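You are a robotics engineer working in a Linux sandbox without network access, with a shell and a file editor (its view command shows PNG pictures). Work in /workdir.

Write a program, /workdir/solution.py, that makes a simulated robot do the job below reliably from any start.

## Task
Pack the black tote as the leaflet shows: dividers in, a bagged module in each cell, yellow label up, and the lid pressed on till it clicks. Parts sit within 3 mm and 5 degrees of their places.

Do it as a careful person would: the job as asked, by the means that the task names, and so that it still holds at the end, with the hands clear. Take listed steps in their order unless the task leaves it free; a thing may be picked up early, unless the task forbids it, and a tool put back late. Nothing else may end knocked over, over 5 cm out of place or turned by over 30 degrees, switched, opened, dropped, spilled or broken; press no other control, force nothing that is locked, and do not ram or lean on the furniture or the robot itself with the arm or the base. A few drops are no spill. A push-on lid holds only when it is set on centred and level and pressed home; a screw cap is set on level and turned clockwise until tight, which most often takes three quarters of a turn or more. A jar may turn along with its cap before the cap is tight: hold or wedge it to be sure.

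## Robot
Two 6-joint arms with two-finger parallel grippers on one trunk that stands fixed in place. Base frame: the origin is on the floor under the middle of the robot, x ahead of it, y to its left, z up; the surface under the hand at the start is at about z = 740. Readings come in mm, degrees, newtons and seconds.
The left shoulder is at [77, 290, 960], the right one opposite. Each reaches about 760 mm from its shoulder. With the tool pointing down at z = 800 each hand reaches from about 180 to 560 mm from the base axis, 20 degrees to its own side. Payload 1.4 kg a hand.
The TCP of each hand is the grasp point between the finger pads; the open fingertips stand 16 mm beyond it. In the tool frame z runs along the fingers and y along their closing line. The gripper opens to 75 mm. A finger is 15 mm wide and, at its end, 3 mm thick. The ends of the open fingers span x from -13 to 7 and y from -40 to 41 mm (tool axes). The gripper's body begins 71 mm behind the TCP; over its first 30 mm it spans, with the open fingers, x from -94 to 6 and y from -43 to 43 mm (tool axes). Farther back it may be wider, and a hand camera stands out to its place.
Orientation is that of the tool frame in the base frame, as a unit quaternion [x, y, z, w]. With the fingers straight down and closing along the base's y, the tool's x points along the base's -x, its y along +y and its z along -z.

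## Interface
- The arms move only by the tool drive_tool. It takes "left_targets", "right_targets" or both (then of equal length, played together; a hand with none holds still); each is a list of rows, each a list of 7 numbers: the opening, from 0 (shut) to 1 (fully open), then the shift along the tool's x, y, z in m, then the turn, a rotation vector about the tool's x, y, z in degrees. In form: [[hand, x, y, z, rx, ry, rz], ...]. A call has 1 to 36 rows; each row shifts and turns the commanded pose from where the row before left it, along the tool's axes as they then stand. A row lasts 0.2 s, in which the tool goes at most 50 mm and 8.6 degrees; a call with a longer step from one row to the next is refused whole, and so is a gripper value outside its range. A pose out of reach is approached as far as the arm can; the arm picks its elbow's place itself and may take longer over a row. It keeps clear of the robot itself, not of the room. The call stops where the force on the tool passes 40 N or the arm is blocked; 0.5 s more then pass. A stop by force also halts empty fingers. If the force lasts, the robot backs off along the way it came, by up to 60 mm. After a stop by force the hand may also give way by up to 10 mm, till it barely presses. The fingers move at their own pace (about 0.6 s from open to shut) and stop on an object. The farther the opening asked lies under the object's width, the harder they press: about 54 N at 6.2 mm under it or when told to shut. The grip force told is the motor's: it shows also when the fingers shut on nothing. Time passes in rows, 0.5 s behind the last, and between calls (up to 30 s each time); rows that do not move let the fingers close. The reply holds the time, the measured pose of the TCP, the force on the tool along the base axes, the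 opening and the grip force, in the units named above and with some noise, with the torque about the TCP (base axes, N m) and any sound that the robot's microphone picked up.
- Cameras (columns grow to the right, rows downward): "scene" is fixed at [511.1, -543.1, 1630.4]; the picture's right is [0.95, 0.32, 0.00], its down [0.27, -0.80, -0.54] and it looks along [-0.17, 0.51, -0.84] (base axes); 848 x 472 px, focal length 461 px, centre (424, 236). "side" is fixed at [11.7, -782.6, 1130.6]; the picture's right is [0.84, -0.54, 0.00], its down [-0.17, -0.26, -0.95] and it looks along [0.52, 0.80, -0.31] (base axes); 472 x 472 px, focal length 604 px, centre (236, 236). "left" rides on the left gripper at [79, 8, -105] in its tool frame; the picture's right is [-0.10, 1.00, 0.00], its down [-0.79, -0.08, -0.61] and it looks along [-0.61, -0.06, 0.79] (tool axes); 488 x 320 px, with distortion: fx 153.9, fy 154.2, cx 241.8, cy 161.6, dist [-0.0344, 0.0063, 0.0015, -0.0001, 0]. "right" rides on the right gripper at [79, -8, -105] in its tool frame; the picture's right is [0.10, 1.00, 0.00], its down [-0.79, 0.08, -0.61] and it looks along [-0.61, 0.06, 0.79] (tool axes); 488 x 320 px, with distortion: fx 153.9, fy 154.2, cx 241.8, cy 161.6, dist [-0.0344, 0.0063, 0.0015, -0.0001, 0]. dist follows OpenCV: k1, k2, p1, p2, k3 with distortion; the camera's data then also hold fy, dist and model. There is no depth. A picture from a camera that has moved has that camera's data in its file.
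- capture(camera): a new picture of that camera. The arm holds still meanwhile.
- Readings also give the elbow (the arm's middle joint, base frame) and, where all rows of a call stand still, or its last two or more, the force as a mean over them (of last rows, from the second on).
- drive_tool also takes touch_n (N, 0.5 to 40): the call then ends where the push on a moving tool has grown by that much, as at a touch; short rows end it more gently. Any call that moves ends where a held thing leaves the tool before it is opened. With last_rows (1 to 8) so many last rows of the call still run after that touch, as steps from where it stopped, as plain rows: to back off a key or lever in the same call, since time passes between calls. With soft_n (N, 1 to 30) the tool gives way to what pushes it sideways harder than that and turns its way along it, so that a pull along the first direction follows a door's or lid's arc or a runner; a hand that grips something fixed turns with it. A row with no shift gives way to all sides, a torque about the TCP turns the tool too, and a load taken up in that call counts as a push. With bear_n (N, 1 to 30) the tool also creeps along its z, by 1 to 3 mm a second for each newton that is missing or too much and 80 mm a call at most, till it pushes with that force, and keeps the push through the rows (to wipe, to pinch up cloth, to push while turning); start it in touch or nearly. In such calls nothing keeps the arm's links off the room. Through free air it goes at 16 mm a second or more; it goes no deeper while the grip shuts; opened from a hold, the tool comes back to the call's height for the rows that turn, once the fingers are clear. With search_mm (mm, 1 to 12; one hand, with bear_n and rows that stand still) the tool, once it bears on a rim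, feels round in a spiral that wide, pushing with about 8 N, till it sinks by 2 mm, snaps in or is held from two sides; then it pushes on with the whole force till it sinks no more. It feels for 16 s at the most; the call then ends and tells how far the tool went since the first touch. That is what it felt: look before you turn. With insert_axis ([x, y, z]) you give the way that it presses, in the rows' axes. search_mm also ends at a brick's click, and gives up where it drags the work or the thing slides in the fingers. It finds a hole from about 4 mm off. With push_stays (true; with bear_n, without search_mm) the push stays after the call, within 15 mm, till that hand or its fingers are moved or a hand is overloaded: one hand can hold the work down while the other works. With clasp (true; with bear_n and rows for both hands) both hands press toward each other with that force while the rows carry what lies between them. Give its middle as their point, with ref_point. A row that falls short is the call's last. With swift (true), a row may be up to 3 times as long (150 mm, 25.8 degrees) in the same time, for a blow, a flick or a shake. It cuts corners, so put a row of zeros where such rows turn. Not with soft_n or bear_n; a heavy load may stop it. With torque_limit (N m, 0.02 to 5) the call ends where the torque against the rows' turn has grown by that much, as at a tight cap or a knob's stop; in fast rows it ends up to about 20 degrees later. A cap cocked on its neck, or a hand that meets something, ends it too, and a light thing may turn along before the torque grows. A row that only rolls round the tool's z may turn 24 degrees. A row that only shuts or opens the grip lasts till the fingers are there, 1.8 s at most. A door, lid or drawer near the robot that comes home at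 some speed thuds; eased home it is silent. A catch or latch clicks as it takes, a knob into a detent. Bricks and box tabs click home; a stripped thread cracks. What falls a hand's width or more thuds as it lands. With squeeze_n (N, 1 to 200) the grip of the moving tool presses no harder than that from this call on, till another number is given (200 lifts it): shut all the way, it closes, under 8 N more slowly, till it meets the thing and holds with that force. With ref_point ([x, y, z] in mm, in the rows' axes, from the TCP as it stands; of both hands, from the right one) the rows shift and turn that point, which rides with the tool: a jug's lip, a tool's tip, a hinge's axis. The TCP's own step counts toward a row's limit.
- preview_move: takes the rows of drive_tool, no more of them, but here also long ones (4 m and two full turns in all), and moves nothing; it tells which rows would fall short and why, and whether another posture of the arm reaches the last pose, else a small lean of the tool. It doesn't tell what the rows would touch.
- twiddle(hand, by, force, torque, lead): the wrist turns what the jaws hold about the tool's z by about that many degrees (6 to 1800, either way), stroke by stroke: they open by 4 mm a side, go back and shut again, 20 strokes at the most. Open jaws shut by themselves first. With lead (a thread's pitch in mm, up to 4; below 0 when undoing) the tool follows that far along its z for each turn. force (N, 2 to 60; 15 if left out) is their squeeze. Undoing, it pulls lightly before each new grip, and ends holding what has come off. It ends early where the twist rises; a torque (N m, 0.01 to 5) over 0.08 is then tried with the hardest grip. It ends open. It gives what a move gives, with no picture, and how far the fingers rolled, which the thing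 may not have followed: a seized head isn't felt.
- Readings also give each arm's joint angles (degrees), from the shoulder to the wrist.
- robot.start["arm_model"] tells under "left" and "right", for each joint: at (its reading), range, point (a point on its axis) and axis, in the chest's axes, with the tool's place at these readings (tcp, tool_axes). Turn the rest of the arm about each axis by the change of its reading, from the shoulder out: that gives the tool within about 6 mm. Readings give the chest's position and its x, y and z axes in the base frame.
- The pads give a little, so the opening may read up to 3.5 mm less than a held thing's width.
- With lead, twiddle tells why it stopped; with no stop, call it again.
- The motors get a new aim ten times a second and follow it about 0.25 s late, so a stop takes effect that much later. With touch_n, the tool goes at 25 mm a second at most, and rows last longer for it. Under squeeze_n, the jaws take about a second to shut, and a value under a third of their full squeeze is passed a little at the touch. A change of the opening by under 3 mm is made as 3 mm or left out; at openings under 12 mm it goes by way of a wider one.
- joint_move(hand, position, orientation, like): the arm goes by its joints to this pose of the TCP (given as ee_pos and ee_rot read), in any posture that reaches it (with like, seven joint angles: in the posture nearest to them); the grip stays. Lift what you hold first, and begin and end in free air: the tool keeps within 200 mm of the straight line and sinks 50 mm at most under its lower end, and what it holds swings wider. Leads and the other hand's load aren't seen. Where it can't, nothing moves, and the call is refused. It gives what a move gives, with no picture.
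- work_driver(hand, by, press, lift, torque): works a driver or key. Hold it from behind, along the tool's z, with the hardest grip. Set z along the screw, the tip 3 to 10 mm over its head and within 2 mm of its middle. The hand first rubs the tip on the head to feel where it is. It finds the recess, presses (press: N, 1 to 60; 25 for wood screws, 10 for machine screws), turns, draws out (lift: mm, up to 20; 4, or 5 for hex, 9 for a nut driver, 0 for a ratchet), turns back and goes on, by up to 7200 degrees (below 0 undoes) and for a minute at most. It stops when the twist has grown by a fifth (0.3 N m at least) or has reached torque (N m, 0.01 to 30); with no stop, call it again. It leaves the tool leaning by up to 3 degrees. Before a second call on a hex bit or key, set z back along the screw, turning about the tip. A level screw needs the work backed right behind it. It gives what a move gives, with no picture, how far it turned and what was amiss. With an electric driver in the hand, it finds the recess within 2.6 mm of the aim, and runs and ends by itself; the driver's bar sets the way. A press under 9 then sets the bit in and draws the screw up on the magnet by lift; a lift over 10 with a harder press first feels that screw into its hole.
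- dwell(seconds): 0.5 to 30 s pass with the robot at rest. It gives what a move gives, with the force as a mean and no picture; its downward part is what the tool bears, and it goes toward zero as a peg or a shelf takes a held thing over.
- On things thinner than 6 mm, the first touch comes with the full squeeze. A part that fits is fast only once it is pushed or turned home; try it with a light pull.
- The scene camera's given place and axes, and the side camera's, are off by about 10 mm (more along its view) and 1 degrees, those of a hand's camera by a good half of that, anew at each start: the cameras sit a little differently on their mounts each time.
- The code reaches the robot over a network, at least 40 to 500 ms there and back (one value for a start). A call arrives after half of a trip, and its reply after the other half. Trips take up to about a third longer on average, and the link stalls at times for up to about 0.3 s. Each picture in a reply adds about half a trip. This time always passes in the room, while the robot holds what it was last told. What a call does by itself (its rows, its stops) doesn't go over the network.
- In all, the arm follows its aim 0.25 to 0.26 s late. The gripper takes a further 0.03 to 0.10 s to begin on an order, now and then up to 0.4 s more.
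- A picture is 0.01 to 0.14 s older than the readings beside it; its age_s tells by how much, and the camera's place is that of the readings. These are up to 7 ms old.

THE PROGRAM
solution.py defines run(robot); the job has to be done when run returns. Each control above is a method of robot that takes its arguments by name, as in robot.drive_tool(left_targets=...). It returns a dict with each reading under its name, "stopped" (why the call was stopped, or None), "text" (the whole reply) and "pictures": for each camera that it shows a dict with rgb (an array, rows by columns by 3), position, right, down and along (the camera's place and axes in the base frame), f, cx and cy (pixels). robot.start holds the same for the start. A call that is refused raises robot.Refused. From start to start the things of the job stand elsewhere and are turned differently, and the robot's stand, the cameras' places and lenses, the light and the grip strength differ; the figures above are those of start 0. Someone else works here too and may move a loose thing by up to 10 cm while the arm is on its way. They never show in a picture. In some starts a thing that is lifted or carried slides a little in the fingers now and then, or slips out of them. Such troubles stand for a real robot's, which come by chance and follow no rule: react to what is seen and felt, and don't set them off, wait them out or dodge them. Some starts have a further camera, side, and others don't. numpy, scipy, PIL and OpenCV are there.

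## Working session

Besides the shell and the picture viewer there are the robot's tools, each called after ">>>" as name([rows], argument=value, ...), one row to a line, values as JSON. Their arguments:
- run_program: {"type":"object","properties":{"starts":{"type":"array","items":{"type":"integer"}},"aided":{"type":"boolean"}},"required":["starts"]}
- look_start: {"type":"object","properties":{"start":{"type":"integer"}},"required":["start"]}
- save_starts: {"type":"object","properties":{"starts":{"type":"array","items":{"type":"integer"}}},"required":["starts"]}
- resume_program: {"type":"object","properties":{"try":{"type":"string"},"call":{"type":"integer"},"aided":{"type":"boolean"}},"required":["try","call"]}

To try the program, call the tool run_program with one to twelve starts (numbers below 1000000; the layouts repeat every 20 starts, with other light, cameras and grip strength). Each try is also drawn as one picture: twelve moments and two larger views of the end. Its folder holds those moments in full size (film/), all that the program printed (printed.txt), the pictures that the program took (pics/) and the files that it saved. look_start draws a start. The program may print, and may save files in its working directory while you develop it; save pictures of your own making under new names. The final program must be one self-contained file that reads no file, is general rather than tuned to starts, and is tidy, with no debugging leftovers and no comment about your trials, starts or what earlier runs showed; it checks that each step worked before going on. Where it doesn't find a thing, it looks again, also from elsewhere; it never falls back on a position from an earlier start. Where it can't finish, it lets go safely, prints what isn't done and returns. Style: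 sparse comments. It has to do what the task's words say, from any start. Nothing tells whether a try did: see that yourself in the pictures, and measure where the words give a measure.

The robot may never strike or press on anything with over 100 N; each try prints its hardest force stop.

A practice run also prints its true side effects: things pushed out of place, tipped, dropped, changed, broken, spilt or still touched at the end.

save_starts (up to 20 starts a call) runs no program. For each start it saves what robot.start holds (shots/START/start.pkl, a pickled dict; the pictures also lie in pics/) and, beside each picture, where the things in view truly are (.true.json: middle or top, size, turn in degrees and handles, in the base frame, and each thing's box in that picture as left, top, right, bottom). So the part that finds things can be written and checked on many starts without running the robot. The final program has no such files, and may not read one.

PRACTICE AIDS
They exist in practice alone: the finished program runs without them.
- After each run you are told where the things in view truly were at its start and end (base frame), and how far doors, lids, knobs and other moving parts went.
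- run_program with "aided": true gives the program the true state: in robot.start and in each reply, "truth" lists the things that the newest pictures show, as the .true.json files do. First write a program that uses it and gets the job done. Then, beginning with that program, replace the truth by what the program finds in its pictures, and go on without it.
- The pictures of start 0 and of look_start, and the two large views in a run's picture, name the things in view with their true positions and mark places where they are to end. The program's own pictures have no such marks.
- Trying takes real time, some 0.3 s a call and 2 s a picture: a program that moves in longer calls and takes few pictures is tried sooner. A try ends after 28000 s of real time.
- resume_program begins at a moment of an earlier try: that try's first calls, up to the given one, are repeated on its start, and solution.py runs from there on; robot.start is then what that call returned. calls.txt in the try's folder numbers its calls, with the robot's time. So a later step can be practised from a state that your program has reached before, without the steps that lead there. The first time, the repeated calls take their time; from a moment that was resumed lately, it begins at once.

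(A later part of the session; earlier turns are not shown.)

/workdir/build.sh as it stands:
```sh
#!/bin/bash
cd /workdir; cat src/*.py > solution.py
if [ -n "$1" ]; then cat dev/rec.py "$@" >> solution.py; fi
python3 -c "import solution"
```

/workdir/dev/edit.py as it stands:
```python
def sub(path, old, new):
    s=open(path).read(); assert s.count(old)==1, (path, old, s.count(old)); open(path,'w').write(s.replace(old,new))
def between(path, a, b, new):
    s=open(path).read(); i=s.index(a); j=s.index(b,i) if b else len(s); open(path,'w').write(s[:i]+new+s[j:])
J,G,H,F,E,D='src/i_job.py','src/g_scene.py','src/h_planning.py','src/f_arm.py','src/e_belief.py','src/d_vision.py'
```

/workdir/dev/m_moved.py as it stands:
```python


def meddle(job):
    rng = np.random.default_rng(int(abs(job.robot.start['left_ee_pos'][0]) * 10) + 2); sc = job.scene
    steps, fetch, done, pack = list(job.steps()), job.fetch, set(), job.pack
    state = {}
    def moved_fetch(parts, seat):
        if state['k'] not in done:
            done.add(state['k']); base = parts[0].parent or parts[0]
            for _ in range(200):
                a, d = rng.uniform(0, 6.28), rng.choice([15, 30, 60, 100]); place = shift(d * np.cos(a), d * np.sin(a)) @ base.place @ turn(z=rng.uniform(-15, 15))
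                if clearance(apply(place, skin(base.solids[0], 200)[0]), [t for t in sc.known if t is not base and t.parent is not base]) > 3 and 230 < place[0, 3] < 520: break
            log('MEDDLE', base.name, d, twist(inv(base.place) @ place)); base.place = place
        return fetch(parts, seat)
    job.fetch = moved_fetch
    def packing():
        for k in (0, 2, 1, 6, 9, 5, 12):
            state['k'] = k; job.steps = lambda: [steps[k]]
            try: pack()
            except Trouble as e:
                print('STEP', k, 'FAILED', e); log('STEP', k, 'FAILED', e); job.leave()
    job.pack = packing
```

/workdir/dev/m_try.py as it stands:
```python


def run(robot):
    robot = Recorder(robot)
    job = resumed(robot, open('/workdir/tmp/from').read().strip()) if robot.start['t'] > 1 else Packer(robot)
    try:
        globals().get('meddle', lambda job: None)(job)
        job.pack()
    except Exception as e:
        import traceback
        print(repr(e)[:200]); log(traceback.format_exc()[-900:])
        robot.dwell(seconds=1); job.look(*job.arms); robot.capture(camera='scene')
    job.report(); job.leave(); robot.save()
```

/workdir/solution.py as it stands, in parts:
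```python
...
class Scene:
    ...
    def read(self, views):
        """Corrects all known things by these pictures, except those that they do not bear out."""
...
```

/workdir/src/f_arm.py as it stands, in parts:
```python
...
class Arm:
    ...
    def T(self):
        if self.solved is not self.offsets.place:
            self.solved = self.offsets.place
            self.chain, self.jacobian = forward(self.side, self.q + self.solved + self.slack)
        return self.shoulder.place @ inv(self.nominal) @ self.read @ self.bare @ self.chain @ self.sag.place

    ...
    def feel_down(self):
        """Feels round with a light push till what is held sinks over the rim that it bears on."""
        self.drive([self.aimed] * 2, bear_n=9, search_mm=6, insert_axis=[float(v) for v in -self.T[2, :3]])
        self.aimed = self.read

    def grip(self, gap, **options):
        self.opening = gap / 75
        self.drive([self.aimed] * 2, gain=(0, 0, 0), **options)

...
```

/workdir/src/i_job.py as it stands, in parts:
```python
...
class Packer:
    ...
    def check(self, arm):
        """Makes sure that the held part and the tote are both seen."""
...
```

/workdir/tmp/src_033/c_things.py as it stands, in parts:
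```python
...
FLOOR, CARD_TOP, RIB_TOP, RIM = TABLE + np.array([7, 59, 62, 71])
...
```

```bash
cd /workdir && PYTHONPATH=dev python3 - <<'E'
from edit import *
between(J,"            if lid.T[2, 3] > RIM - 3:\n                arm.feel_down()","            self.check(arm)\n            if lid.T[2, 3] < RIM - 3:","")
between(F,"    def feel_down(self):","    def grip(self, gap","")
E
diff -r tmp/src_033 src; ./build.sh dev/m_try.py dev/m_moved.py
```

```text
diff -r tmp/src_033/a_head.py src/a_head.py
53,56d52
< def yaw_of(T):
<     return np.degrees(np.arctan2(T[1, 0], T[0, 0]))
< 
< 
diff -r tmp/src_033/d_vision.py src/d_vision.py
86,89d85
<     def on_plane(self, uv, z):
<         rays, eye = self.rays(np.asarray(uv, float)), self.T[:3, 3]
<         return eye + rays * ((z - eye[2]) / np.minimum(rays[..., 2:], -1e-3))
< 
diff -r tmp/src_033/f_arm.py src/f_arm.py
42c42
<         self.reply = reply
---
>         self.reply = reply  # dev
diff -r tmp/src_033/g_scene.py src/g_scene.py
145c145,146
<         steps = np.arange(-span, span + 0.1, 1 if span < 20 else 1.5)
---
>         steps, far = np.arange(-span, span + 0.1, 1 if span < 20 else 1.5), np.arange(span, 0.4 * part.length)
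>         shifts = np.vstack([corners(steps, (0,), steps) @ axes.T, np.outer(np.r_[far, -far], part.T[:3, 0])])
148c149
<             score, best = best_shift(views, part, self.known, corners(steps, (0,), steps) @ axes.T, 1.5)
---
>             score, best = best_shift(views, part, self.known, shifts, 1.5)
193a195,204
>     def grouped(self, base):
>         """A thing and all that stands in it, as one."""
>         return Thing('', base.solids + [solid for thing in self.contents(base) for solid in moved(thing.solids, inv(base.T) @ thing.T)], base)
> 
>     def displaced(self, view, base):
>         """Whether a thing suits a picture best farther from its assumed place than an arm's errors account for."""
>         group, steps = self.grouped(base), np.arange(-105, 106, 3)
>         others = [thing for thing in self.known if base not in (thing, thing.parent)]
>         return np.linalg.norm(best_shift([view], group, [group, *others], corners(steps, steps, (0,)), 4.5)[1]) > 13
> 
196,198c207
<         inside, others = self.contents(base), self.known
<         group = Thing('', base.solids + [solid for thing in inside for solid in moved(thing.solids, inv(base.T) @ thing.T)], base)
<         colour = self.colours[base]
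---
>         group, inside, others, colour = self.grouped(base), self.contents(base), self.known, self.colours[base]
diff -r tmp/src_033/i_job.py src/i_job.py
51c51,52
<     def look(self, *arms):
---
>     def look(self, *arms, loose=None):
>         """Corrects what is known by new pictures, unless a loose thing shows in them to have been moved."""
55,57c56,60
<         found = self.scene.read(self.views)
<         trace(self, found)  # dev
<         return found
---
>         if loose and self.scene.displaced(self.views[0], loose):
>             self.scene.forget(loose)
>             raise Setback(f'the {loose.name} has been moved')
>         return traced(self, self.scene.read(self.views))  # dev
>         return self.scene.read(self.views)
154c157,159
<         scene, found = self.scene, self.look(arm)
---
>         scene, base = self.scene, part.parent or part
>         loose = base if base in scene.colours and self.setbacks % 2 == 0 else None
>         found = self.look(arm, loose=loose)
157,158c162
<             base = part.parent or part
<             if base in scene.colours and share(found[base]) < 0.4 and self.setbacks % 2 == 0:
---
>             if loose and share(found[base]) < 0.4:
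271c275
<     def check(self, arm, seat):
---
>     def check(self, arm):
276c280
<             log('held', tuple(found[part]), tuple(found[scene.tote]), 'off', twist(inv(scene.tote.T @ seat) @ part.T))  # dev
---
>             log('held', tuple(found[part]), tuple(found[scene.tote]), 'in tote', twist(inv(scene.tote.T) @ part.T))  # dev
307c311
<             self.check(arm, seat)
---
>             self.check(arm)
330c334
<         self.check(arm, seat)
---
>         self.check(arm)
336c340
<         self.check(arm, seat)
---
>         self.check(arm)
366c370
<             self.check(arm, seat)
---
>             self.check(arm)
372c376
<             self.check(arm, seat)
---
>             self.check(arm)
```

>>> run_program(starts=[53,61,56,63], aided=true)

```text
start 53: the program ran to its end; ended at 828 s after 513 calls; force stops 0; side effects: none; picture: runs/036_start53/film.png
truly, at the start (base frame, mm): short divider middle [418.0, 358.0, 772.0], turned -124.0 degrees; long divider middle [451.0, 337.0, 772.0], turned -124.0 degrees; long divider middle [480.0, 317.0, 772.0], turned -124.0 degrees; long divider middle [510.0, 296.0, 772.0], turned -124.0 degrees; bagged module middle [362.0, -199.0, 774.0], turned -75.0 degrees; bagged module middle [414.0, -185.0, 774.0], turned -75.0 degrees; bagged module middle [466.0, -170.0, 774.0], turned -75.0 degrees; bagged module middle [518.0, -156.0, 774.0], turned -75.0 degrees; bagged module middle [389.0, -299.0, 774.0], turned -75.0 degrees; bagged module middle [441.0, -285.0, 774.0], turned -75.0 degrees; bagged module middle [493.0, -271.0, 774.0], turned -75.0 degrees; bagged module middle [545.0, -256.0, 774.0], turned -75.0 degrees; blue lid middle [306.0, 57.0, 758.0], turned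 -96.0 degrees; divider holder middle [465.0, 327.0, 751.0], turned -124.0 degrees; black tote middle [480.0, 30.0, 777.0], turned -90.0 degrees; bag holder middle [453.0, -228.0, 747.0], turned -75.0 degrees
truly, at the end (base frame, mm): short divider middle [481.0, 30.0, 773.0], turned 180.0 degrees; long divider middle [480.0, 30.0, 773.0], turned -90.0 degrees; long divider middle [480.0, 317.0, 772.0], turned -124.0 degrees; long divider middle [511.0, 29.0, 773.0], turned 90.0 degrees; bagged module middle [361.0, -199.0, 774.0], turned -75.0 degrees; bagged module middle [414.0, -185.0, 774.0], turned -75.0 degrees; bagged module middle [496.0, 73.0, 776.0], turned -91.0 degrees; bagged module middle [465.0, 73.0, 776.0], turned -90.0 degrees; bagged module middle [389.0, -299.0, 774.0], turned -75.0 degrees; bagged module middle [441.0, -285.0, 774.0], turned -75.0 degrees; bagged module middle [496.0, -15.0, 776.0], turned -90.0 degrees; bagged module middle [545.0, -256.0, 774.0], turned -75.0 degrees; blue lid middle [481.0, 30.0, 821.0], turned -90.0 degrees; divider holder middle [465.0, 327.0, 751.0], turned -124.0 degrees; bag holder middle [453.0, -228.0, 747.0], turned -75.0 degrees; scrap tray middle [395.0, 700.0, 754.0], turned -93.0 degrees
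the divider holder has been moved; trying again
the divider holder has been moved; trying again
the divider holder has been moved; trying again
the bag holder has been moved; trying again
the bag holder has been moved; trying again
the bag holder has been moved; trying again
the lid has been moved; trying again
The tote is packed and its lid has clicked.

start 61: the program ran to its end; ended at 976 s after 497 calls; force stops 0; side effects: none; picture: runs/036_start61/film.png
truly, at the start (base frame, mm): short divider middle [321.0, 191.0, 772.0], turned -100.0 degrees; long divider middle [360.0, 184.0, 772.0], turned -100.0 degrees; long divider middle [395.0, 178.0, 772.0], turned -100.0 degrees; long divider middle [431.0, 172.0, 772.0], turned -100.0 degrees; bagged module middle [262.0, -396.0, 774.0], turned -74.0 degrees; bagged module middle [314.0, -381.0, 774.0], turned -74.0 degrees; bagged module middle [366.0, -366.0, 774.0], turned -74.0 degrees; bagged module middle [418.0, -350.0, 774.0], turned -74.0 degrees; bagged module middle [292.0, -496.0, 774.0], turned -74.0 degrees; bagged module middle [344.0, -481.0, 774.0], turned -74.0 degrees; bagged module middle [395.0, -465.0, 774.0], turned -74.0 degrees; bagged module middle [447.0, -450.0, 774.0], turned -74.0 degrees; blue lid middle [243.0, -150.0, 758.0], turned -90.0 degrees; black tote middle [430.0, -120.0, 777.0], turned -90.0 degrees; bag holder middle [355.0, -423.0, 747.0], turned -74.0 degrees; divider holder middle [376.0, 182.0, 751.0], turned -100.0 degrees
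truly, at the end (base frame, mm): short divider middle [431.0, -121.0, 773.0], turned 180.0 degrees; long divider middle [360.0, 184.0, 772.0], turned -100.0 degrees; long divider middle [462.0, -121.0, 773.0], turned -90.0 degrees; long divider middle [431.0, -121.0, 773.0], turned -90.0 degrees; bagged module middle [262.0, -396.0, 774.0], turned -74.0 degrees; bagged module middle [416.0, -75.0, 776.0], turned -90.0 degrees; bagged module middle [446.0, -75.0, 776.0], turned -90.0 degrees; bagged module middle [446.0, -165.0, 776.0], turned -90.0 degrees; bagged module middle [292.0, -496.0, 774.0], turned -74.0 degrees; bagged module middle [343.0, -481.0, 774.0], turned -74.0 degrees; bagged module middle [395.0, -465.0, 774.0], turned -74.0 degrees; bagged module middle [447.0, -450.0, 774.0], turned -74.0 degrees; blue lid middle [431.0, -120.0, 821.0], turned -90.0 degrees; bag holder middle [355.0, -423.0, 747.0], turned -74.0 degrees; scrap tray middle [345.0, 550.0, 754.0], turned -93.0 degrees; divider holder middle [376.0, 182.0, 751.0], turned -100.0 degrees
the divider holder has been moved; trying again
the divider holder has been moved; trying again
the long divider is not seen in its seat; trying again
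the divider holder has been moved; trying again
the bag holder has been moved; trying again
the bag holder has been moved; trying again
the bag holder has been moved; trying again
the lid has been moved; trying again
The tote is packed and its lid has clicked.

start 56: the program ran to its end; ended at 749 s after 474 calls; force stops 0; side effects: none; picture: runs/036_start56/film.png
truly, at the start (base frame, mm): short divider middle [328.0, 348.0, 772.0], turned -68.0 degrees; long divider middle [364.0, 362.0, 772.0], turned -68.0 degrees; long divider middle [397.0, 376.0, 772.0], turned -68.0 degrees; long divider middle [430.0, 389.0, 772.0], turned -68.0 degrees; bagged module middle [235.0, -211.0, 774.0], turned -66.0 degrees; bagged module middle [284.0, -189.0, 774.0], turned -66.0 degrees; bagged module middle [334.0, -167.0, 774.0], turned -66.0 degrees; bagged module middle [383.0, -145.0, 774.0], turned -66.0 degrees; bagged module middle [278.0, -306.0, 774.0], turned -66.0 degrees; bagged module middle [327.0, -284.0, 774.0], turned -66.0 degrees; bagged module middle [376.0, -261.0, 774.0], turned -66.0 degrees; bagged module middle [425.0, -239.0, 774.0], turned -66.0 degrees; blue lid middle [248.0, 72.0, 758.0], turned -85.0 degrees; bag holder middle [330.0, -225.0, 747.0], turned -66.0 degrees; black tote middle [430.0, 80.0, 777.0], turned -90.0 degrees; divider holder middle [379.0, 369.0, 751.0], turned -68.0 degrees
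truly, at the end (base frame, mm): short divider middle [431.0, 81.0, 773.0], turned 0.0 degrees; long divider middle [431.0, 81.0, 773.0], turned -90.0 degrees; long divider middle [462.0, 81.0, 773.0], turned -90.0 degrees; long divider middle [430.0, 389.0, 772.0], turned -68.0 degrees; bagged module middle [445.0, 125.0, 776.0], turned -91.0 degrees; bagged module middle [284.0, -189.0, 774.0], turned -66.0 degrees; bagged module middle [334.0, -167.0, 774.0], turned -66.0 degrees; bagged module middle [415.0, 126.0, 776.0], turned -90.0 degrees; bagged module middle [278.0, -306.0, 774.0], turned -66.0 degrees; bagged module middle [327.0, -284.0, 774.0], turned -66.0 degrees; bagged module middle [376.0, -262.0, 774.0], turned -66.0 degrees; bagged module middle [446.0, 37.0, 776.0], turned -90.0 degrees; blue lid middle [431.0, 80.0, 821.0], turned -90.0 degrees; divider holder middle [379.0, 369.0, 751.0], turned -68.0 degrees; bag holder middle [330.0, -225.0, 747.0], turned -66.0 degrees; scrap tray middle [345.0, 750.0, 754.0], turned -93.0 degrees
the divider holder has been moved; trying again
the divider holder has been moved; trying again
the divider holder has been moved; trying again
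the bag holder has been moved; trying again
the module is not where it was; trying again
the bag holder has been moved; trying again
the lid is not where it was; trying again
The tote is packed and its lid has clicked.

start 63: the program ran to its end; ended at 779 s after 498 calls; force stops 0; side effects: none; picture: runs/036_start63/film.png
truly, at the start (base frame, mm): short divider middle [346.0, 248.0, 772.0], turned -88.0 degrees; long divider middle [385.0, 250.0, 772.0], turned -88.0 degrees; long divider middle [421.0, 251.0, 772.0], turned -88.0 degrees; long divider middle [457.0, 253.0, 772.0], turned -88.0 degrees; bagged module middle [258.0, -309.0, 774.0], turned -82.0 degrees; bagged module middle [311.0, -301.0, 774.0], turned -82.0 degrees; bagged module middle [365.0, -294.0, 774.0], turned -82.0 degrees; bagged module middle [418.0, -286.0, 774.0], turned -82.0 degrees; bagged module middle [273.0, -412.0, 774.0], turned -82.0 degrees; bagged module middle [326.0, -404.0, 774.0], turned -82.0 degrees; bagged module middle [380.0, -397.0, 774.0], turned -82.0 degrees; bagged module middle [433.0, -389.0, 774.0], turned -82.0 degrees; blue lid middle [247.0, -106.0, 758.0], turned -97.0 degrees; black tote middle [430.0, -70.0, 777.0], turned -90.0 degrees; bag holder middle [346.0, -349.0, 747.0], turned -82.0 degrees; divider holder middle [402.0, 251.0, 751.0], turned -88.0 degrees
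truly, at the end (base frame, mm): short divider middle [430.0, -70.0, 773.0], turned -180.0 degrees; long divider middle [460.0, -69.0, 773.0], turned -90.0 degrees; long divider middle [421.0, 251.0, 772.0], turned -88.0 degrees; long divider middle [429.0, -70.0, 773.0], turned -90.0 degrees; bagged module middle [445.0, -115.0, 776.0], turned -90.0 degrees; bagged module middle [415.0, -25.0, 776.0], turned -90.0 degrees; bagged module middle [365.0, -294.0, 774.0], turned -82.0 degrees; bagged module middle [418.0, -286.0, 774.0], turned -82.0 degrees; bagged module middle [273.0, -412.0, 774.0], turned -82.0 degrees; bagged module middle [326.0, -404.0, 774.0], turned -82.0 degrees; bagged module middle [380.0, -397.0, 774.0], turned -82.0 degrees; bagged module middle [445.0, -26.0, 776.0], turned -90.0 degrees; blue lid middle [430.0, -70.0, 821.0], turned -90.0 degrees; bag holder middle [345.0, -349.0, 747.0], turned -82.0 degrees; divider holder middle [402.0, 251.0, 751.0], turned -88.0 degrees; scrap tray middle [345.0, 600.0, 754.0], turned -93.0 degrees
the divider holder has been moved; trying again
the divider holder has been moved; trying again
the divider holder has been moved; trying again
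the bag holder has been moved; trying again
the bag holder has been moved; trying again
the bag holder has been moved; trying again
the lid is not where it was; trying again
The tote is packed and its lid has clicked.
```

```bash
cd /workdir && cat final.sh && ./final.sh && wc -l solution.py && python3 -c "import ast;ast.parse(open('solution.py').read());print('ok')" && grep -n "dev\b" solution.py | head; ls runs | tail
```

```text
#!/bin/bash
cd /workdir; cat src/*.py | grep -v '# dev$' | python3 -c "
import re,sys
sys.stdout.write(re.sub(r'\n{4,}', '\n\n\n', sys.stdin.read()))" > solution.py
python3 -c "import solution"; python3 -m pyflakes solution.py 2>/dev/null; wc -l solution.py
1744 solution.py
1744 solution.py
ok
033_start52
034_start53
034_start55
034_start58
034_start61
035_start61
036_start53
036_start56
036_start61
036_start63
```

```bash
cd /workdir && sed -n 1,620p solution.py
```

```text
"""Packs the transit tote: short divider, three long dividers, eight bagged modules, lid."""
import collections
import contextlib
import functools
import itertools
import re

import cv2
import numpy as np
from scipy.spatial import ConvexHull
from scipy.spatial.transform import Rotation

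TABLE = 740.0
SIDE = {'left': 1, 'right': -1}


# ---------------------------------------------------------------- poses (4 x 4, mm and degrees)

def pose(p=(0, 0, 0), rot=(0, 0, 0)):
    T = np.eye(4)
    T[:3, :3] = rot if np.ndim(rot) == 2 else Rotation.from_rotvec(rot, degrees=True).as_matrix()
    T[:3, 3] = p
    return T


def shift(x=0.0, y=0.0, z=0.0):
    return pose((x, y, z))


def turn(x=0.0, y=0.0, z=0.0):
    return pose(rot=(x, y, z))


def inv(T):
    return pose(-T[:3, :3].T @ T[:3, 3], T[:3, :3].T)


def apply(T, points):
    return np.asarray(points, float) @ T[:3, :3].T + T[:3, 3]


def twist(T):
    """Shift and rotation vector of a pose, as six numbers."""
    return np.r_[T[:3, 3], Rotation.from_matrix(T[:3, :3]).as_rotvec(degrees=True)]


def lever(T):
    """Turns a small twist of a frame into that of one fixed at T in it."""
    back, arm = T[:3, :3].T, np.radians(np.cross(np.eye(3), T[:3, 3]).T)
    return np.block([[back, back @ arm], [0 * back, back]])


def unit(v):
    return v / np.maximum(np.linalg.norm(v, axis=-1, keepdims=True), 1e-9)


def raised(T, z):
    return shift(z=z - T[2, 3]) @ T


def squared(T):
    """The pose turned about its origin till its steepest axis is upright."""
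    axis = np.abs(T[2, :3]).argmax()
    normal = T[:3, axis] * np.sign(T[2, axis])
    return pose(T[:3, 3], turn(*np.degrees(np.cross(normal, (0, 0, 1))))[:3, :3] @ T[:3, :3])


def cheapest(option):
    return option[0]


DOWN = turn(y=180)


def camera_pose(picture):
    axes = np.array([picture['right'], picture['down'], picture['along']]).T
    return pose(picture['position'], Rotation.from_matrix(axes).as_matrix())


# ---------------------------------------------------------------- arm geometry

LOW = np.array([-148.0, -88, 31, -88, 2, -118])  # the elbow is kept from going straight
HIGH = np.array([173.0, 118, 175, 88, 178, 118])
UPPER_ARM, FOREARM, BEND = 264.0, np.hypot(245, 60), np.degrees(np.arctan2(60, 245))


def forward(side, q):
    """The tool's pose at these joint angles, and its twist for one degree of each joint."""
    points = np.array([[60, 0, 960], [80, 0, 960], [80, 0, 1224], [325, 0, 1284], [325, 0, 1210], [325, 0, 1210.0]])
    points[:, 1] = 300 * side
    axes = np.array([[0, 0, -side], [0, 1, 0], [0, 1, 0], [0, 1, 0], [side, 0, 0], [0, 0, side]], float)
    chain = np.eye(4)
    for j, angle in enumerate(q - np.array([0, 0, 90, 90, 90, 0])):
        step = shift(*points[j]) @ turn(*axes[j] * angle) @ shift(*-points[j])
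        points[j], axes[j] = apply(chain, points[j]), chain[:3, :3] @ axes[j]
        chain = chain @ step
    T = chain @ shift(281, 300 * side, 1043.7) @ DOWN
    moves = np.radians(np.cross(axes, T[:3, 3] - points))
    return T, np.hstack([moves @ T[:3, :3], axes @ T[:3, :3]]).T


def inverse(side, T):
    """Joint angles for one or many poses. Beyond the arm's length the elbow's angle goes on falling."""
    x, y, z = T[..., :3, 0], T[..., :3, 1], T[..., :3, 2]
    wrist = T[..., :3, 3] - 44 * x - 166.3 * z - [60, 300 * side, 960]
    heading = np.arctan2(wrist[..., 1], wrist[..., 0])
    out = np.stack([np.cos(heading), np.sin(heading), 0 * heading], -1)
    tilt = np.arctan2((z * out).sum(-1), -z[..., 2])
    u = (wrist * out).sum(-1) - 20 - 74 * np.sin(tilt)
    w = wrist[..., 2] + 74 * np.cos(tilt)
    cosine = (u * u + w * w - UPPER_ARM ** 2 - FOREARM ** 2) / (2 * UPPER_ARM * FOREARM)
    elbow = np.arccos(np.clip(cosine, -1, 1))
    shoulder = np.arctan2(u, w) - np.arctan2(FOREARM * np.sin(elbow), UPPER_ARM + FOREARM * np.cos(elbow))
    axis = out * np.cos(tilt)[..., None] + np.sin(tilt)[..., None] * [0, 0, 1]
    q = np.degrees(np.stack([-side * heading, shoulder, elbow - np.maximum(cosine - 1, 0), np.pi - tilt - shoulder - elbow,
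                             side * np.arcsin(np.cross(out, z)[..., 2]),
                             side * np.arctan2(-(y * axis).sum(-1), -(x * axis).sum(-1))], -1))
    return q + [0, 0, BEND, -BEND, 90, 0]


def leeway_of(q):
    """Degrees left to the nearest joint limit."""
    return np.minimum(q - LOW, HIGH - q).min(-1)

# ---------------------------------------------------------------- shapes

class Solid:
    """A convex body of one colour. Its outline is fitted to pictures unless it is only in the way."""

    def __init__(self, points, colour, outline=True, opaque=True):
        hull = ConvexHull(points)
        self.colour, self.outline, self.opaque = colour, outline, opaque
        self.points = hull.points[hull.vertices]
        self.middle = self.points.mean(0)
        self.radius = np.linalg.norm(self.points - self.middle, axis=1).max()
        self.planes, face = np.unique(hull.equations.round(5) + 0.0, axis=0, return_inverse=True)
        face = face.ravel()
        edges = [(*np.delete(corners, k), face[i], face[j])
                 for i, corners in enumerate(hull.simplices)
                 for k, j in enumerate(hull.neighbors[i]) if face[i] < face[j]]
        edges = np.array(edges)
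        self.ends, self.faces = hull.points[edges[:, :2]], edges[:, 2:]

    def silhouette(self, eye):
        front = self.planes[:, :3] @ eye + self.planes[:, 3] > 0
        return self.ends[front[self.faces[:, 0]] != front[self.faces[:, 1]]]

    def facing(self, eye):
        """Whether a flat solid on a body's face is seen from outside, and not edge on."""
        axis = np.ptp(self.points, axis=0).argmin()
        return unit(eye - self.middle)[axis] * np.sign(self.middle[axis]) > 0.25

    def cone(self, eye):
        """A ray can meet it only if it gets this far toward its middle."""
        clear = np.sum((self.middle - eye) ** 2) - self.radius ** 2
        return np.sqrt(clear) if clear > 0 else -np.inf

    def depth(self, eye, rays):
        """How far along each ray it is entered; infinite where it is missed."""
        gap = self.planes[:, :3] @ eye + self.planes[:, 3]
        rate = rays @ self.planes[:, :3].T
        t = -gap / np.where(np.abs(rate) < 1e-9, 1e-9, rate)
        near = np.where(rate < 0, t, -np.inf).max(1)
        far = np.where(rate >= 0, t, np.inf).min(1)
        return np.where((near < far) & (far > 0), np.maximum(near, 0), np.inf)

    def distance(self, points):
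        return (points @ self.planes[:, :3].T + self.planes[:, 3]).max(-1)


def corners(xs, ys, zs):
    xs, ys, zs = [(-v, v) if np.isscalar(v) else v for v in (xs, ys, zs)]
    return np.array(list(itertools.product(xs, ys, zs)), float)


def box(xs, ys, zs, colour, **options):
    return Solid(corners(xs, ys, zs), colour, **options)


def rounded_box(x, y, zs, radius, colour, **options):
    angles = np.radians([0, 30, 60, 90])
    return Solid(np.vstack([corners(x - radius * (1 - np.cos(a)), y - radius * (1 - np.sin(a)), zs) for a in angles]), colour, **options)


class Thing:
    """Solids at a place in the room, or in the frame of a parent: a holder, the tote or a hand."""

    def __init__(self, name='', solids=(), parent=None, place=np.eye(4), leeway=(1, 1, 0, 0, 0, 0.6)):
        self.name, self.solids, self.parent, self.place = name, solids, parent, place
        self.leeway = np.array(leeway, float)

    @property
    def T(self):
        return self.place if self.parent is None else self.parent.T @ self.place

    def nudge(self, step):
        self.place = self.place @ pose(step[:3], step[3:])


def clearance(points, things):
    gaps = [100]
    for thing in things:
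        local = apply(inv(thing.T), points)
        gaps += [solid.distance(local).min() for solid in thing.solids if solid.opaque]
    return min(gaps)


def moved(solids, T):
    return [Solid(apply(T, s.points), s.colour, s.outline, s.opaque) for s in solids]


def card(length):
    points = np.vstack([corners(length / 2, 1.5, (22, 52)), corners(length / 2 - 3.5, 1.5, (0,))])
    return [Solid(points, 'card'), box(length / 2, 1.5, (51.99, 52.05), 'card top')]


def bagged_module(radius=4.3):
    cut = 0.29 * radius
    insets = [*itertools.permutations((0, radius, radius)), *itertools.permutations((cut, cut, radius))]
    points = np.vstack([corners(39 - a, 10.5 - b, (c, 58 - c)) for a, b, c in set(insets)])
    labels = [box(21.9, 5.35, (57.99, 58.05), 'label')] + [box(22, (10.49 * s, 10.55 * s), (38.8, 51.4), 'label') for s in (1, -1)]
    return [Solid(points, 'bag')] + labels


@functools.lru_cache(64)
def finger_pair(gap):
    # z, thickness, back edge's x, inner face's y
    sections = [(16, 2.6, -3.2, 0), (4.6, 5.3, -13, -0.2), (-8.8, 7.4, -25.4, 0.5), (-42.8, 21.3, -57.5, 3), (-52, 24, -94, 3), (-68, 27, -94, 3)]
    solids = []
    for side in (1, -1):
        rings = [corners((back, 6.7), side * (gap / 2 + np.array([inner, thick])), (z,)) for z, thick, back, inner in sections]
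        solids += [Solid(np.vstack(pair), 'finger', outline=k < 3) for k, pair in enumerate(zip(rings, rings[1:]))]
    return solids


# Origins lie in the middle of the underside, with x along the length.
FLOOR, CARD_TOP, RIB_TOP, RIM = TABLE + np.array([7, 59, 62, 71])
TOTE = ([rounded_box(92.3, 63.3, (18, 70.6), 3.8, 'black', opaque=False), box(42.4, (63.49, 63.55), (33, 49), 'label')]
        + [box((89.5 * s, 92.2 * s), 60.5, (3, 70.5), 'black', outline=False) for s in (1, -1)]
        + [box(89.5, (60.5 * s, 63.2 * s), (3, 70.5), 'black', outline=False) for s in (1, -1)]
        + [box(89.5, 60.5, (3, 6.5), 'black', outline=False)])
NEST = [box(108.2, 79, (0, 3), 'grey')]
LID = [box(96, 67, (0, 12), 'blue'), box(30, 6, (12, 37), 'blue', outline=False)]
CARD_HOLDER = [box(70, 74, (0, 6), 'grey')] + [box((36 * s, 50 * s), 62, (6, 22), 'grey', outline=False) for s in (1, -1)]
BAG_HOLDER = [box(101, 101, (0, 5), 'black')] + [box(95, (y - 14, y + 14), (5, 15), 'black', outline=False) for y in (-81, -27, 27, 81)]
MODULE = bagged_module()
PALM = [box((-94, 9), 52, (-105, -62), 'finger'), box((-80, -8), 36, (-200, -100), 'finger')]
CAMERA = [box((62, 98), 26, (-125, -88), 'finger')]
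SURROUNDINGS = [box(900, 900, (-100, 0), ''), box(500, (-700, -510), (0, 900), ''),
                Solid(np.vstack([corners((110, 400), 330, (0,)), corners((205, 400), 330, (265,))]), '')]

# ---------------------------------------------------------------- pictures

NOISE = 60 * np.eye(3)


def ramp(x, low, high):
    return np.clip((x - low) / (high - low), 0, 1)


def white_balance(picture):
    """Gains that make the gripper's housing grey, from a picture in which it faces away from the green mat."""
    neutral = picture['rgb'][-35:, 225:262].mean((0, 1)) + 4
    return np.float32(neutral[1] / neutral)


def colour_maps(rgb, gains):
    """How much each pixel looks like each material, from 0 to 1."""
    smooth = (cv2.GaussianBlur(rgb, (0, 0), 0.6) + 4) * gains
    r, g, b = np.moveaxis(smooth, 2, 0)
    red, blue = np.log(r / g), np.log(b / g)
    mat = ramp(-red, 0.25, 0.55) * ramp(-blue, -0.25, -0.12)
    light = smooth.mean(2) / (np.median(g[mat > 0.9]) if (mat > 0.9).sum() > 500 else 90.0)
    yellow = ramp(-blue, 0.55, 0.8) * ramp(red, -0.2, -0.05) * ramp(-red, -0.5, -0.35) * ramp(light, 0.5, 0.8)
    pink = ramp(red, 0.12, 0.3) * ramp(red + blue, 0.0, 0.2) * ramp(-red, -1.1, -0.85)
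    card = ramp(red - blue, 0.08, 0.28) * ramp(-blue, 0.03, 0.14) * ramp(-red - blue, -0.15, -0.03) * (1 - yellow)
    plain = ramp(-np.abs(red), -0.34, -0.1) * ramp(-np.abs(blue), -0.32, -0.14) * (1 - card)
    by_label = cv2.dilate(yellow, np.ones((7, 7)))
    return {
        'black': plain * ramp(-light, -1.6, -1.2),
        'grey': plain * ramp(light, 0.85, 1.15),
        'finger': ramp(-np.abs(red + 0.06), -0.45, -0.2) * ramp(-np.abs(blue), -0.3, -0.12) * ramp(-light, -1.7, -0.8) * (1 - card),
        'blue': ramp(blue, 0.17, 0.4) * ramp(-red, 0.0, 0.15),
        'card': card * (1 - by_label),
        'bag': np.minimum(1, pink + yellow + card * by_label),
        'card top': card * (1 - by_label) * ramp(np.log(light), -0.9, 0.5),
        'label': ramp(red, -0.1, 0.05) * ramp(-blue, -0.05, 0.5),
    }


class View:
    """The newest picture of a hand's camera; it holds till that arm moves."""

    def __init__(self, picture, camera):
        self.camera = camera
        self.focal = np.array([picture['f'], picture.get('fy', picture['f'])], float)
        self.centre = np.array([picture['cx'], picture['cy']], float)
        self.dist = np.array(picture.get('dist', np.zeros(5)), float)
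        self.rgb = picture['rgb'].astype(np.float32)
        self.size = np.array(self.rgb.shape[1::-1])
        self.maps = colour_maps(self.rgb, camera.parent.gains)
        self.hidden = {}

    @property
    def T(self):
        return self.camera.T

    def kept(self):
        """Makes the picture hold after its arm has moved on."""
        self.camera, self.hidden[True] = Thing(place=self.T), self.hidden[False]
        return self

    def pixels(self, local):
        xy = local[..., :2] / np.maximum(local[..., 2:], 1e-3)
        x, y = xy[..., 0], xy[..., 1]
        k1, k2, p1, p2, k3 = self.dist
        r2 = np.minimum(x * x + y * y, 6.0)
        radial = 1 + r2 * (k1 + r2 * (k2 + r2 * k3))
        bent = np.stack([x * radial + 2 * p1 * np.clip(x * y, -3, 3) + p2 * r2 * (1 + 2 * x * x / (x * x + y * y + 1e-9)),
                         y * radial + 2 * p2 * np.clip(x * y, -3, 3) + p1 * r2 * (1 + 2 * y * y / (x * x + y * y + 1e-9))], -1)
        return bent * self.focal + self.centre - 0.5

    def slopes(self, local):
        return np.stack([self.pixels(local + 0.01 * axis) - self.pixels(local) for axis in np.eye(3)], -1) * 100

    def project(self, points):
        return self.pixels(apply(inv(self.T), points))

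    def rays(self, uv):
        local = np.ones(uv.shape[:-1] + (3,))
        local[..., :2] = (uv - self.centre) / self.focal
        for _ in range(4):
            local[..., :2] += (uv - self.pixels(local)) / self.focal
        return unit(local) @ self.T[:3, :3].T

    def sample(self, image, uv, outside=0.0):
        flat = uv.reshape(-1, 2).astype(np.float32)
        rows = -(-len(flat) // 1000) + 1
        grid = np.resize(flat if len(flat) else np.zeros((1, 2), np.float32), (rows, 1000, 2))
        values = cv2.remap(image, grid, None, cv2.INTER_LINEAR, borderValue=(outside,) * 3)
        return values.reshape(rows * 1000, -1)[:len(flat)].reshape(uv.shape[:-1] + image.shape[2:])

    def covered(self, uv, thing=None):
        return self.sample(self.hidden[thing is not None and thing.parent is self.camera.parent], uv, 1.0) > 0.05

    def hide(self, solids, T, margin, in_hand=False):
        """Leaves out what these solids cover: for things in the room and, if asked, for those in the hand."""
        mask = np.zeros(self.rgb.shape[:2], np.uint8)
        for solid in solids:
            local = apply(inv(self.T) @ T, solid.ends)
< truncated lines 351-355 >
...getStructuringElement(cv2.MORPH_ELLIPSE, (2 * margin + 1,) * 2)
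        for key in {False, in_hand}:
            self.hidden[key] = np.maximum(self.hidden[key], cv2.dilate(mask, disc))

    def cast(self, uv, things):
        """The colour and the distance of what the model shows at these pixels."""
        rays, colours = self.rays(uv), np.full(len(uv), '', object)
        nearest = np.full(len(uv), np.inf)
        for thing in things:
            back = inv(thing.T)
            eye, local = apply(back, self.T[:3, 3]), rays @ back[:3, :3].T
            for solid in thing.solids:
                near = np.flatnonzero(local @ (solid.middle - eye) > solid.cone(eye))
                if solid.opaque and len(near):
                    depth = solid.depth(eye, local[near])
                    colours[near[depth < nearest[near]]] = solid.colour
                    nearest[near] = np.minimum(nearest[near], depth)
        return colours, nearest


def outline(view, thing, things, spacing=3.0):
    """Points on the thing's visible outline, with outward normals in the picture."""
    eye, to_camera = apply(inv(thing.T), view.T[:3, 3]), inv(view.T) @ thing.T
    points, normals, colours = [np.zeros((0, 3))], [np.zeros((0, 2))], []
    for solid in thing.solids:
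        if not solid.outline or solid.colour == 'label' and not solid.facing(eye):
            continue
        for a, b in solid.silhouette(eye):
            line = np.linspace(a, b, 24)
            local = apply(to_camera, line)
            uv = view.pixels(local)
            seen = (local[:, 2] > 10) & (np.abs(uv - view.size / 2) < view.size / 2 + 30).all(1)
            run = np.r_[0, np.cumsum(np.linalg.norm(np.diff(uv, axis=0), axis=1) * (seen[1:] & seen[:-1]))]
            if run[-1] < spacing:
                continue
            count = int(run[-1] / spacing)
            share = np.interp((np.arange(count) + 0.5) * run[-1] / count, run, np.linspace(0, 1, 24))
            p = a + share[:, None] * (b - a)
            uv = view.pixels(apply(to_camera, p))
            along = unit(view.pixels(apply(to_camera, p + unit(b - a) * 0.1)) - uv)
            normal = along[:, ::-1] * [1, -1]
            inward = view.pixels(apply(to_camera, p + unit(solid.middle - p) * 0.1)) - uv
            points.append(p)
            normals.append(normal * -np.sign((normal * inward).sum(1, keepdims=True)))
            colours += [solid.colour] * count
    points, normals, colours = np.vstack(points), np.vstack(normals), np.array(colours, object)
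    local = apply(to_camera, points)
    uv = view.pixels(local)
    keep = ~view.covered(uv + 3 * normals, thing) & ~view.covered(uv - 2 * normals, thing)
    points, normals, colours, uv = points[keep], normals[keep], colours[keep], uv[keep]
    distance = np.linalg.norm(local[keep], axis=1)
    _, inner = view.cast(uv - 0.3 * normals, things)
    beside, outer = view.cast(uv + 1.5 * normals, things)
    beyond, _ = view.cast(uv + 3.5 * normals, things)
    alike = np.array([a.startswith(own) or b.startswith(own) for a, b, own in zip(beside, beyond, colours)], bool)
    keep = (inner > distance - 6) & (outer > distance - 4) & ~alike
    return points[keep], normals[keep], colours[keep]


def find_edges(view, thing, uv, normals, colours, reach):
    """Where along each normal the colour ends (pixels), and how clearly."""
    steps = np.arange(-reach - 3, reach + 3.1, 0.5)
    along = normals[:, ::-1] * [1, -1]
    grid = (uv[:, None, None] + steps[None, :, None, None] * normals[:, None, None]
            + np.array([-1.0, 0.0, 1.0])[None, None, :, None] * along[:, None, None])
    member = np.zeros(grid.shape[:2])
    for colour in set(colours):
        member[colours == colour] = view.sample(view.maps[colour], grid[colours == colour]).mean(2)
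    n = len(steps) - 12
    inner = sum(member[:, k:k + n] for k in (2, 3, 4)) / 3
    outer = sum(member[:, k:k + n] for k in (8, 9, 10)) / 3
    blocked = view.covered(grid[:, :, 1], thing)
    score = (inner - outer) * ~(blocked[:, 2:2 + n] | blocked[:, 10:10 + n])
    best = np.argmax(score * (1 - 0.4 * (steps[6:-6] / reach) ** 2), 1)
    rows = np.arange(len(uv))
    window = view.sample(view.rgb, grid).mean(2)[rows[:, None], best[:, None] + np.arange(13)]
    inside, outside = window[:, 1:3].mean(1), window[:, 10:12].mean(1)
    # the mix of channels that tells the two sides apart best, however each is shaded
    noise = NOISE + 0.06 * (inside[:, :, None] * inside[:, None] + outside[:, :, None] * outside[:, None])
    axis = np.linalg.solve(noise, (outside - inside)[..., None])[..., 0]
    rise = np.maximum(np.diff((window * axis[:, None]).sum(2), axis=1), 0)
    rise = np.maximum(rise - 0.35 * rise.max(1, keepdims=True), 0) + 1e-9
    fine = rise @ (np.arange(12) - 5.5) / rise.sum(1) / 2
    return steps[6 + best] + fine, ramp(score[rows, best], 0.2, 0.5)


def contrast(view, uv, normals, colours):
    """For each point of many guessed outlines, how much more of its colour lies inside than outside."""
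    score = np.zeros(uv.shape[:-1], np.float32)
    for colour in set(colours):
        own = colours == colour
        for across, sign in ((-1, 1), (-0.5, 1), (0.5, -1), (1, -1)):
            score[:, own] += sign / 2 * view.sample(view.maps[colour], uv[:, own] + across * normals[own])
    return score


def best_shift(views, thing, things, shifts, spread):
    """The shift, along the room's axes, that best lays the thing's outline on the ends of its colours."""
    score, count = np.zeros(len(shifts)), 0
    for view in views:
        points, normals, colours = outline(view, thing, things, 4.0)
        points = apply(thing.T, points)
        normals = normals * np.maximum(1.5, spread * view.focal[0] / np.linalg.norm(points - view.T[:3, 3], axis=1))[:, None]
        score, count = score + contrast(view, view.project(points + shifts[:, None]), normals, colours).sum(1), count + len(points)
    best = np.argmax(score - 1e-3 * np.linalg.norm(shifts, axis=1))
    return score[best] / (count + 5), shifts[best]


def patches(view, colour, z, radius, known, count):
    """Places at height z with a patch of this colour and size that no known thing accounts for."""
    cell = radius / 8
    grid = np.stack(np.meshgrid(np.arange(120, 760, cell), np.arange(-640, 640, cell), [z], indexing='ij'), -1)[:, :, 0]
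    uv = view.project(grid)
    value = view.sample(view.maps[colour], uv) * ~view.covered(uv)
    lit = value > 0.2
    value[lit] *= view.cast(uv[lit], known)[0] == ''
    score = cv2.GaussianBlur(value, (0, 0), 5) - cv2.GaussianBlur(value, (0, 0), 12)
    peaks = np.argwhere((score == cv2.dilate(score, np.ones((11, 11)))) & (score > 0.05))
    return [grid[i, j] for i, j in sorted(peaks, key=lambda peak: -score[tuple(peak)])[:count]]


def unexplained(view, colour, things):
    """How much each pixel speaks for a further thing of this colour, or for its label, and how far off the known things are."""
    shape = view.rgb.shape[:2]
    colours, depth = view.cast(np.indices(shape, float)[::-1].reshape(2, -1).T, things)
    own = [solid.colour for thing in things if thing.solids[0].colour == colour for solid in thing.solids]
    known = cv2.dilate(np.isin(colours, own).reshape(shape).astype(np.uint8), np.ones((3, 3)))
    gains = [np.minimum(2 * member - 1, 1 - 0.9 * known) * (1 - view.hidden[False])
             for member in (view.maps[colour], view.maps[colour] * view.maps['label'])]
    return np.float32(np.dstack([*gains, np.minimum(depth, 2000).reshape(shape)]))


def skin(solid, count):
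    """Points all over the box round a solid, with normals as long as the area that each stands for."""
    size, points, normals = np.ptp(solid.points, axis=0), [], []
    cells = np.ceil(size / np.sqrt(size.prod() / size.min() / count))
    for axis, sign in itertools.product(range(3), (1, -1)):
        ticks = [(np.arange(n) + 0.5 - n / 2) * extent / n for n, extent in zip(cells, size)]
        ticks[axis] = [sign * size[axis] / 2]
        if solid.colour != 'label' or axis == size.argmin() and sign * solid.middle[axis] > 0:
            face = corners(*ticks) + solid.points.min(0) + size / 2
            points += list(face)
            normals += [sign * np.eye(3)[axis] * size.prod() / size[axis] / len(face)] * len(face)
    return np.array(points), np.array(normals)


def stray_poses(views, thing, things, spot, span):
    """Poses near a spot in which a thing covers what the views show of its colour and no known thing accounts for."""
    body, random = thing.solids[0], np.random.default_rng(0)
    maps = [unexplained(view, body.colour, things) for view in views]

    def evidence(world, facing=None, labelled=False, worth=1):
        total = 0
        for view, image in zip(views, maps):
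            rays, (gain, label, depth) = view.T[:3, 3] - world, np.moveaxis(view.sample(image, view.project(world)), -1, 0)
            distance, height = np.linalg.norm(rays, axis=-1), world[..., 2] - TABLE
            weight = 1 if facing is None else np.maximum((facing * rays).sum(-1), 0) / distance ** 3
            gain = np.where(distance < depth + 3, np.where(labelled, 3 * label, np.minimum(gain, worth)), -0.1 * (depth > 0))
            total += weight * (gain - (height < -2) - 0.004 * height)
        return total

    def bettered(middles, turns, worth, count, spreads, kept):
        skins = [skin(body, count)] + [skin(solid, count / 4) for solid in thing.solids if solid.colour == 'label']
        points, normals = map(np.vstack, zip(*skins))
        labelled = np.arange(len(points)) >= len(skins[0][0])
        for spread in spreads:
            axes = turns.as_matrix().transpose(0, 2, 1)
            scores = evidence(middles[:, None] + (points - body.middle) @ axes, normals @ axes, labelled, worth).sum(1)
            picks = np.resize(np.argsort(-scores)[:kept], 16 * kept)
            steps = random.normal(0, spread, (len(picks), 6)) * random.random((len(picks), 6)) ** 2
            steps[:kept] = 0
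            middles, turns = middles[picks] + steps[:, :3], Rotation.from_rotvec(2 * steps[:, 3:], degrees=True) * turns[picks]
        return middles[:kept], turns[:kept]

    across = np.arange(-span, span, 6)
    cells = corners(spot[0] + across, spot[1] + across, np.arange(TABLE + 2, RIM + 40, 6))
    cells = cells[np.argsort(-evidence(cells))[:int(body.radius ** 2 / 6)]]
    # where like things touch, the area covered says little, so it is given less worth in half of the trials
    for rest, worth in itertools.product([(0, 0), (30, 0), (90, 0), (0, 90), (180, 0)], (1, 0.2)):
        turns = Rotation.from_euler('xyz', np.c_[random.normal(rest, 10, (1500, 2)), random.uniform(0, 360, 1500)], degrees=True)
        rough = bettered(random.choice(cells, 1500), turns, worth, 30, np.geomspace(14, 4, 9), 16)
        middles, turns = bettered(*rough, worth, 120, np.geomspace(5, 1, 9), 6)
        for flip in np.eye(4), turn(x=180):
            yield pose(middles[0], turns[0].as_matrix()) @ flip @ shift(*-body.middle)


def overlap(view, thing, things, colour):
    """The share of the thing's visible area of this colour that the picture bears out, and that area (pixels)."""
    uv = view.project(apply(thing.T, np.vstack([solid.points for solid in thing.solids])))
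    low, high = np.clip(uv.min(0), 0, view.size), np.clip(uv.max(0), 0, view.size)
    step = max(1.0, np.sqrt(np.prod(high - low) / 4000))
    uv = np.mgrid[low[0]:high[0]:step, low[1]:high[1]:step].reshape(2, -1).T
    uv = uv[~view.covered(uv, thing)]
    colours, depth = view.cast(uv, [thing])
    uv, depth = uv[colours == colour], depth[colours == colour]
    uv = uv[view.cast(uv, things)[1] > depth - 0.01]
    return view.sample(view.maps[colour], uv).sum() / max(len(uv), 1), len(uv) * step ** 2


# ---------------------------------------------------------------- estimation

class Belief:
    """One covariance over all that is estimated: six numbers for each member, along its own axes."""

    def __init__(self):
        self.members, self.cov = [], np.zeros((0, 0))

    def columns(self, *members):
        return np.concatenate([6 * self.members.index(member) + np.arange(6) for member in members])

    def add(self, member, sigma):
        if member not in self.members:
            self.members.append(member)
            self.cov = np.pad(self.cov, (0, 6))
        self.fade(member, 0.0, sigma)

    def drop(self, member):
        own = self.columns(member)
        self.cov = np.delete(np.delete(self.cov, own, 0), own, 1)
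        self.members.remove(member)

    def fade(self, member, kept, sigma):
        """Keeps a share of what is known and adds doubt: six spreads, or a matrix with one twist in each column."""
        own, root = self.columns(member), np.diag(sigma) if np.ndim(sigma) == 1 else sigma
        self.cov[own] *= kept
        self.cov[:, own] *= kept
        self.cov[np.ix_(own, own)] += root @ root.T

    def save(self):
        return list(self.members), [member.place for member in self.members], self.cov.copy()

    def restore(self, saved):
        self.members, self.cov = list(saved[0]), saved[2].copy()
        for member, place in zip(*saved[:2]):
            member.place = place

    def spread(self, thing):
        """The thing's twist along its own axes for each estimated number."""
        rates = np.zeros((6, len(self.cov)))
        if isinstance(thing, Arm):
            from_shoulder = lever(inv(thing.shoulder.place) @ thing.T)
            rates[:, self.columns(thing.sag, thing.offsets, thing.shoulder)] = np.hstack([np.eye(6), thing.jacobian, from_shoulder])
        elif thing is not None:
            rates = lever(thing.place) @ self.spread(thing.parent)
            if thing in self.members:
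                rates[:, self.columns(thing)] = np.eye(6)
        return rates

    def motion(self, view, thing, points):
        """Where a thing's points lie before a camera, and how they move with each estimated number."""
        to_camera = inv(view.T) @ thing.T
        local = apply(to_camera, points)
        rates = lever(inv(to_camera)) @ self.spread(thing) - self.spread(view.camera)
        return local, rates[:3] + np.radians(np.cross(local[:, None], np.eye(3))) @ rates[3:]

    def misses(self, view, thing, points, normals, target):
        """Pixels from an outline to the edges, and their rates for each estimated number."""
        to_camera = inv(view.T) @ thing.T
        local = apply(to_camera, points)
        slope = (normals[:, None] @ view.slopes(local))[:, 0]
        rates = lever(inv(to_camera)) @ self.spread(thing) - self.spread(view.camera)
        return ((target - view.pixels(local)) * normals).sum(1), np.hstack([slope, np.radians(np.cross(local, slope))]) @ rates

    def align(self, view, things, step=3.5):
        """Where the picture is too unsure for the edge fit, tries out the three ways in which it is most so."""
        outlines = [outline(view, thing, things, 5.0) for thing in things]
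```

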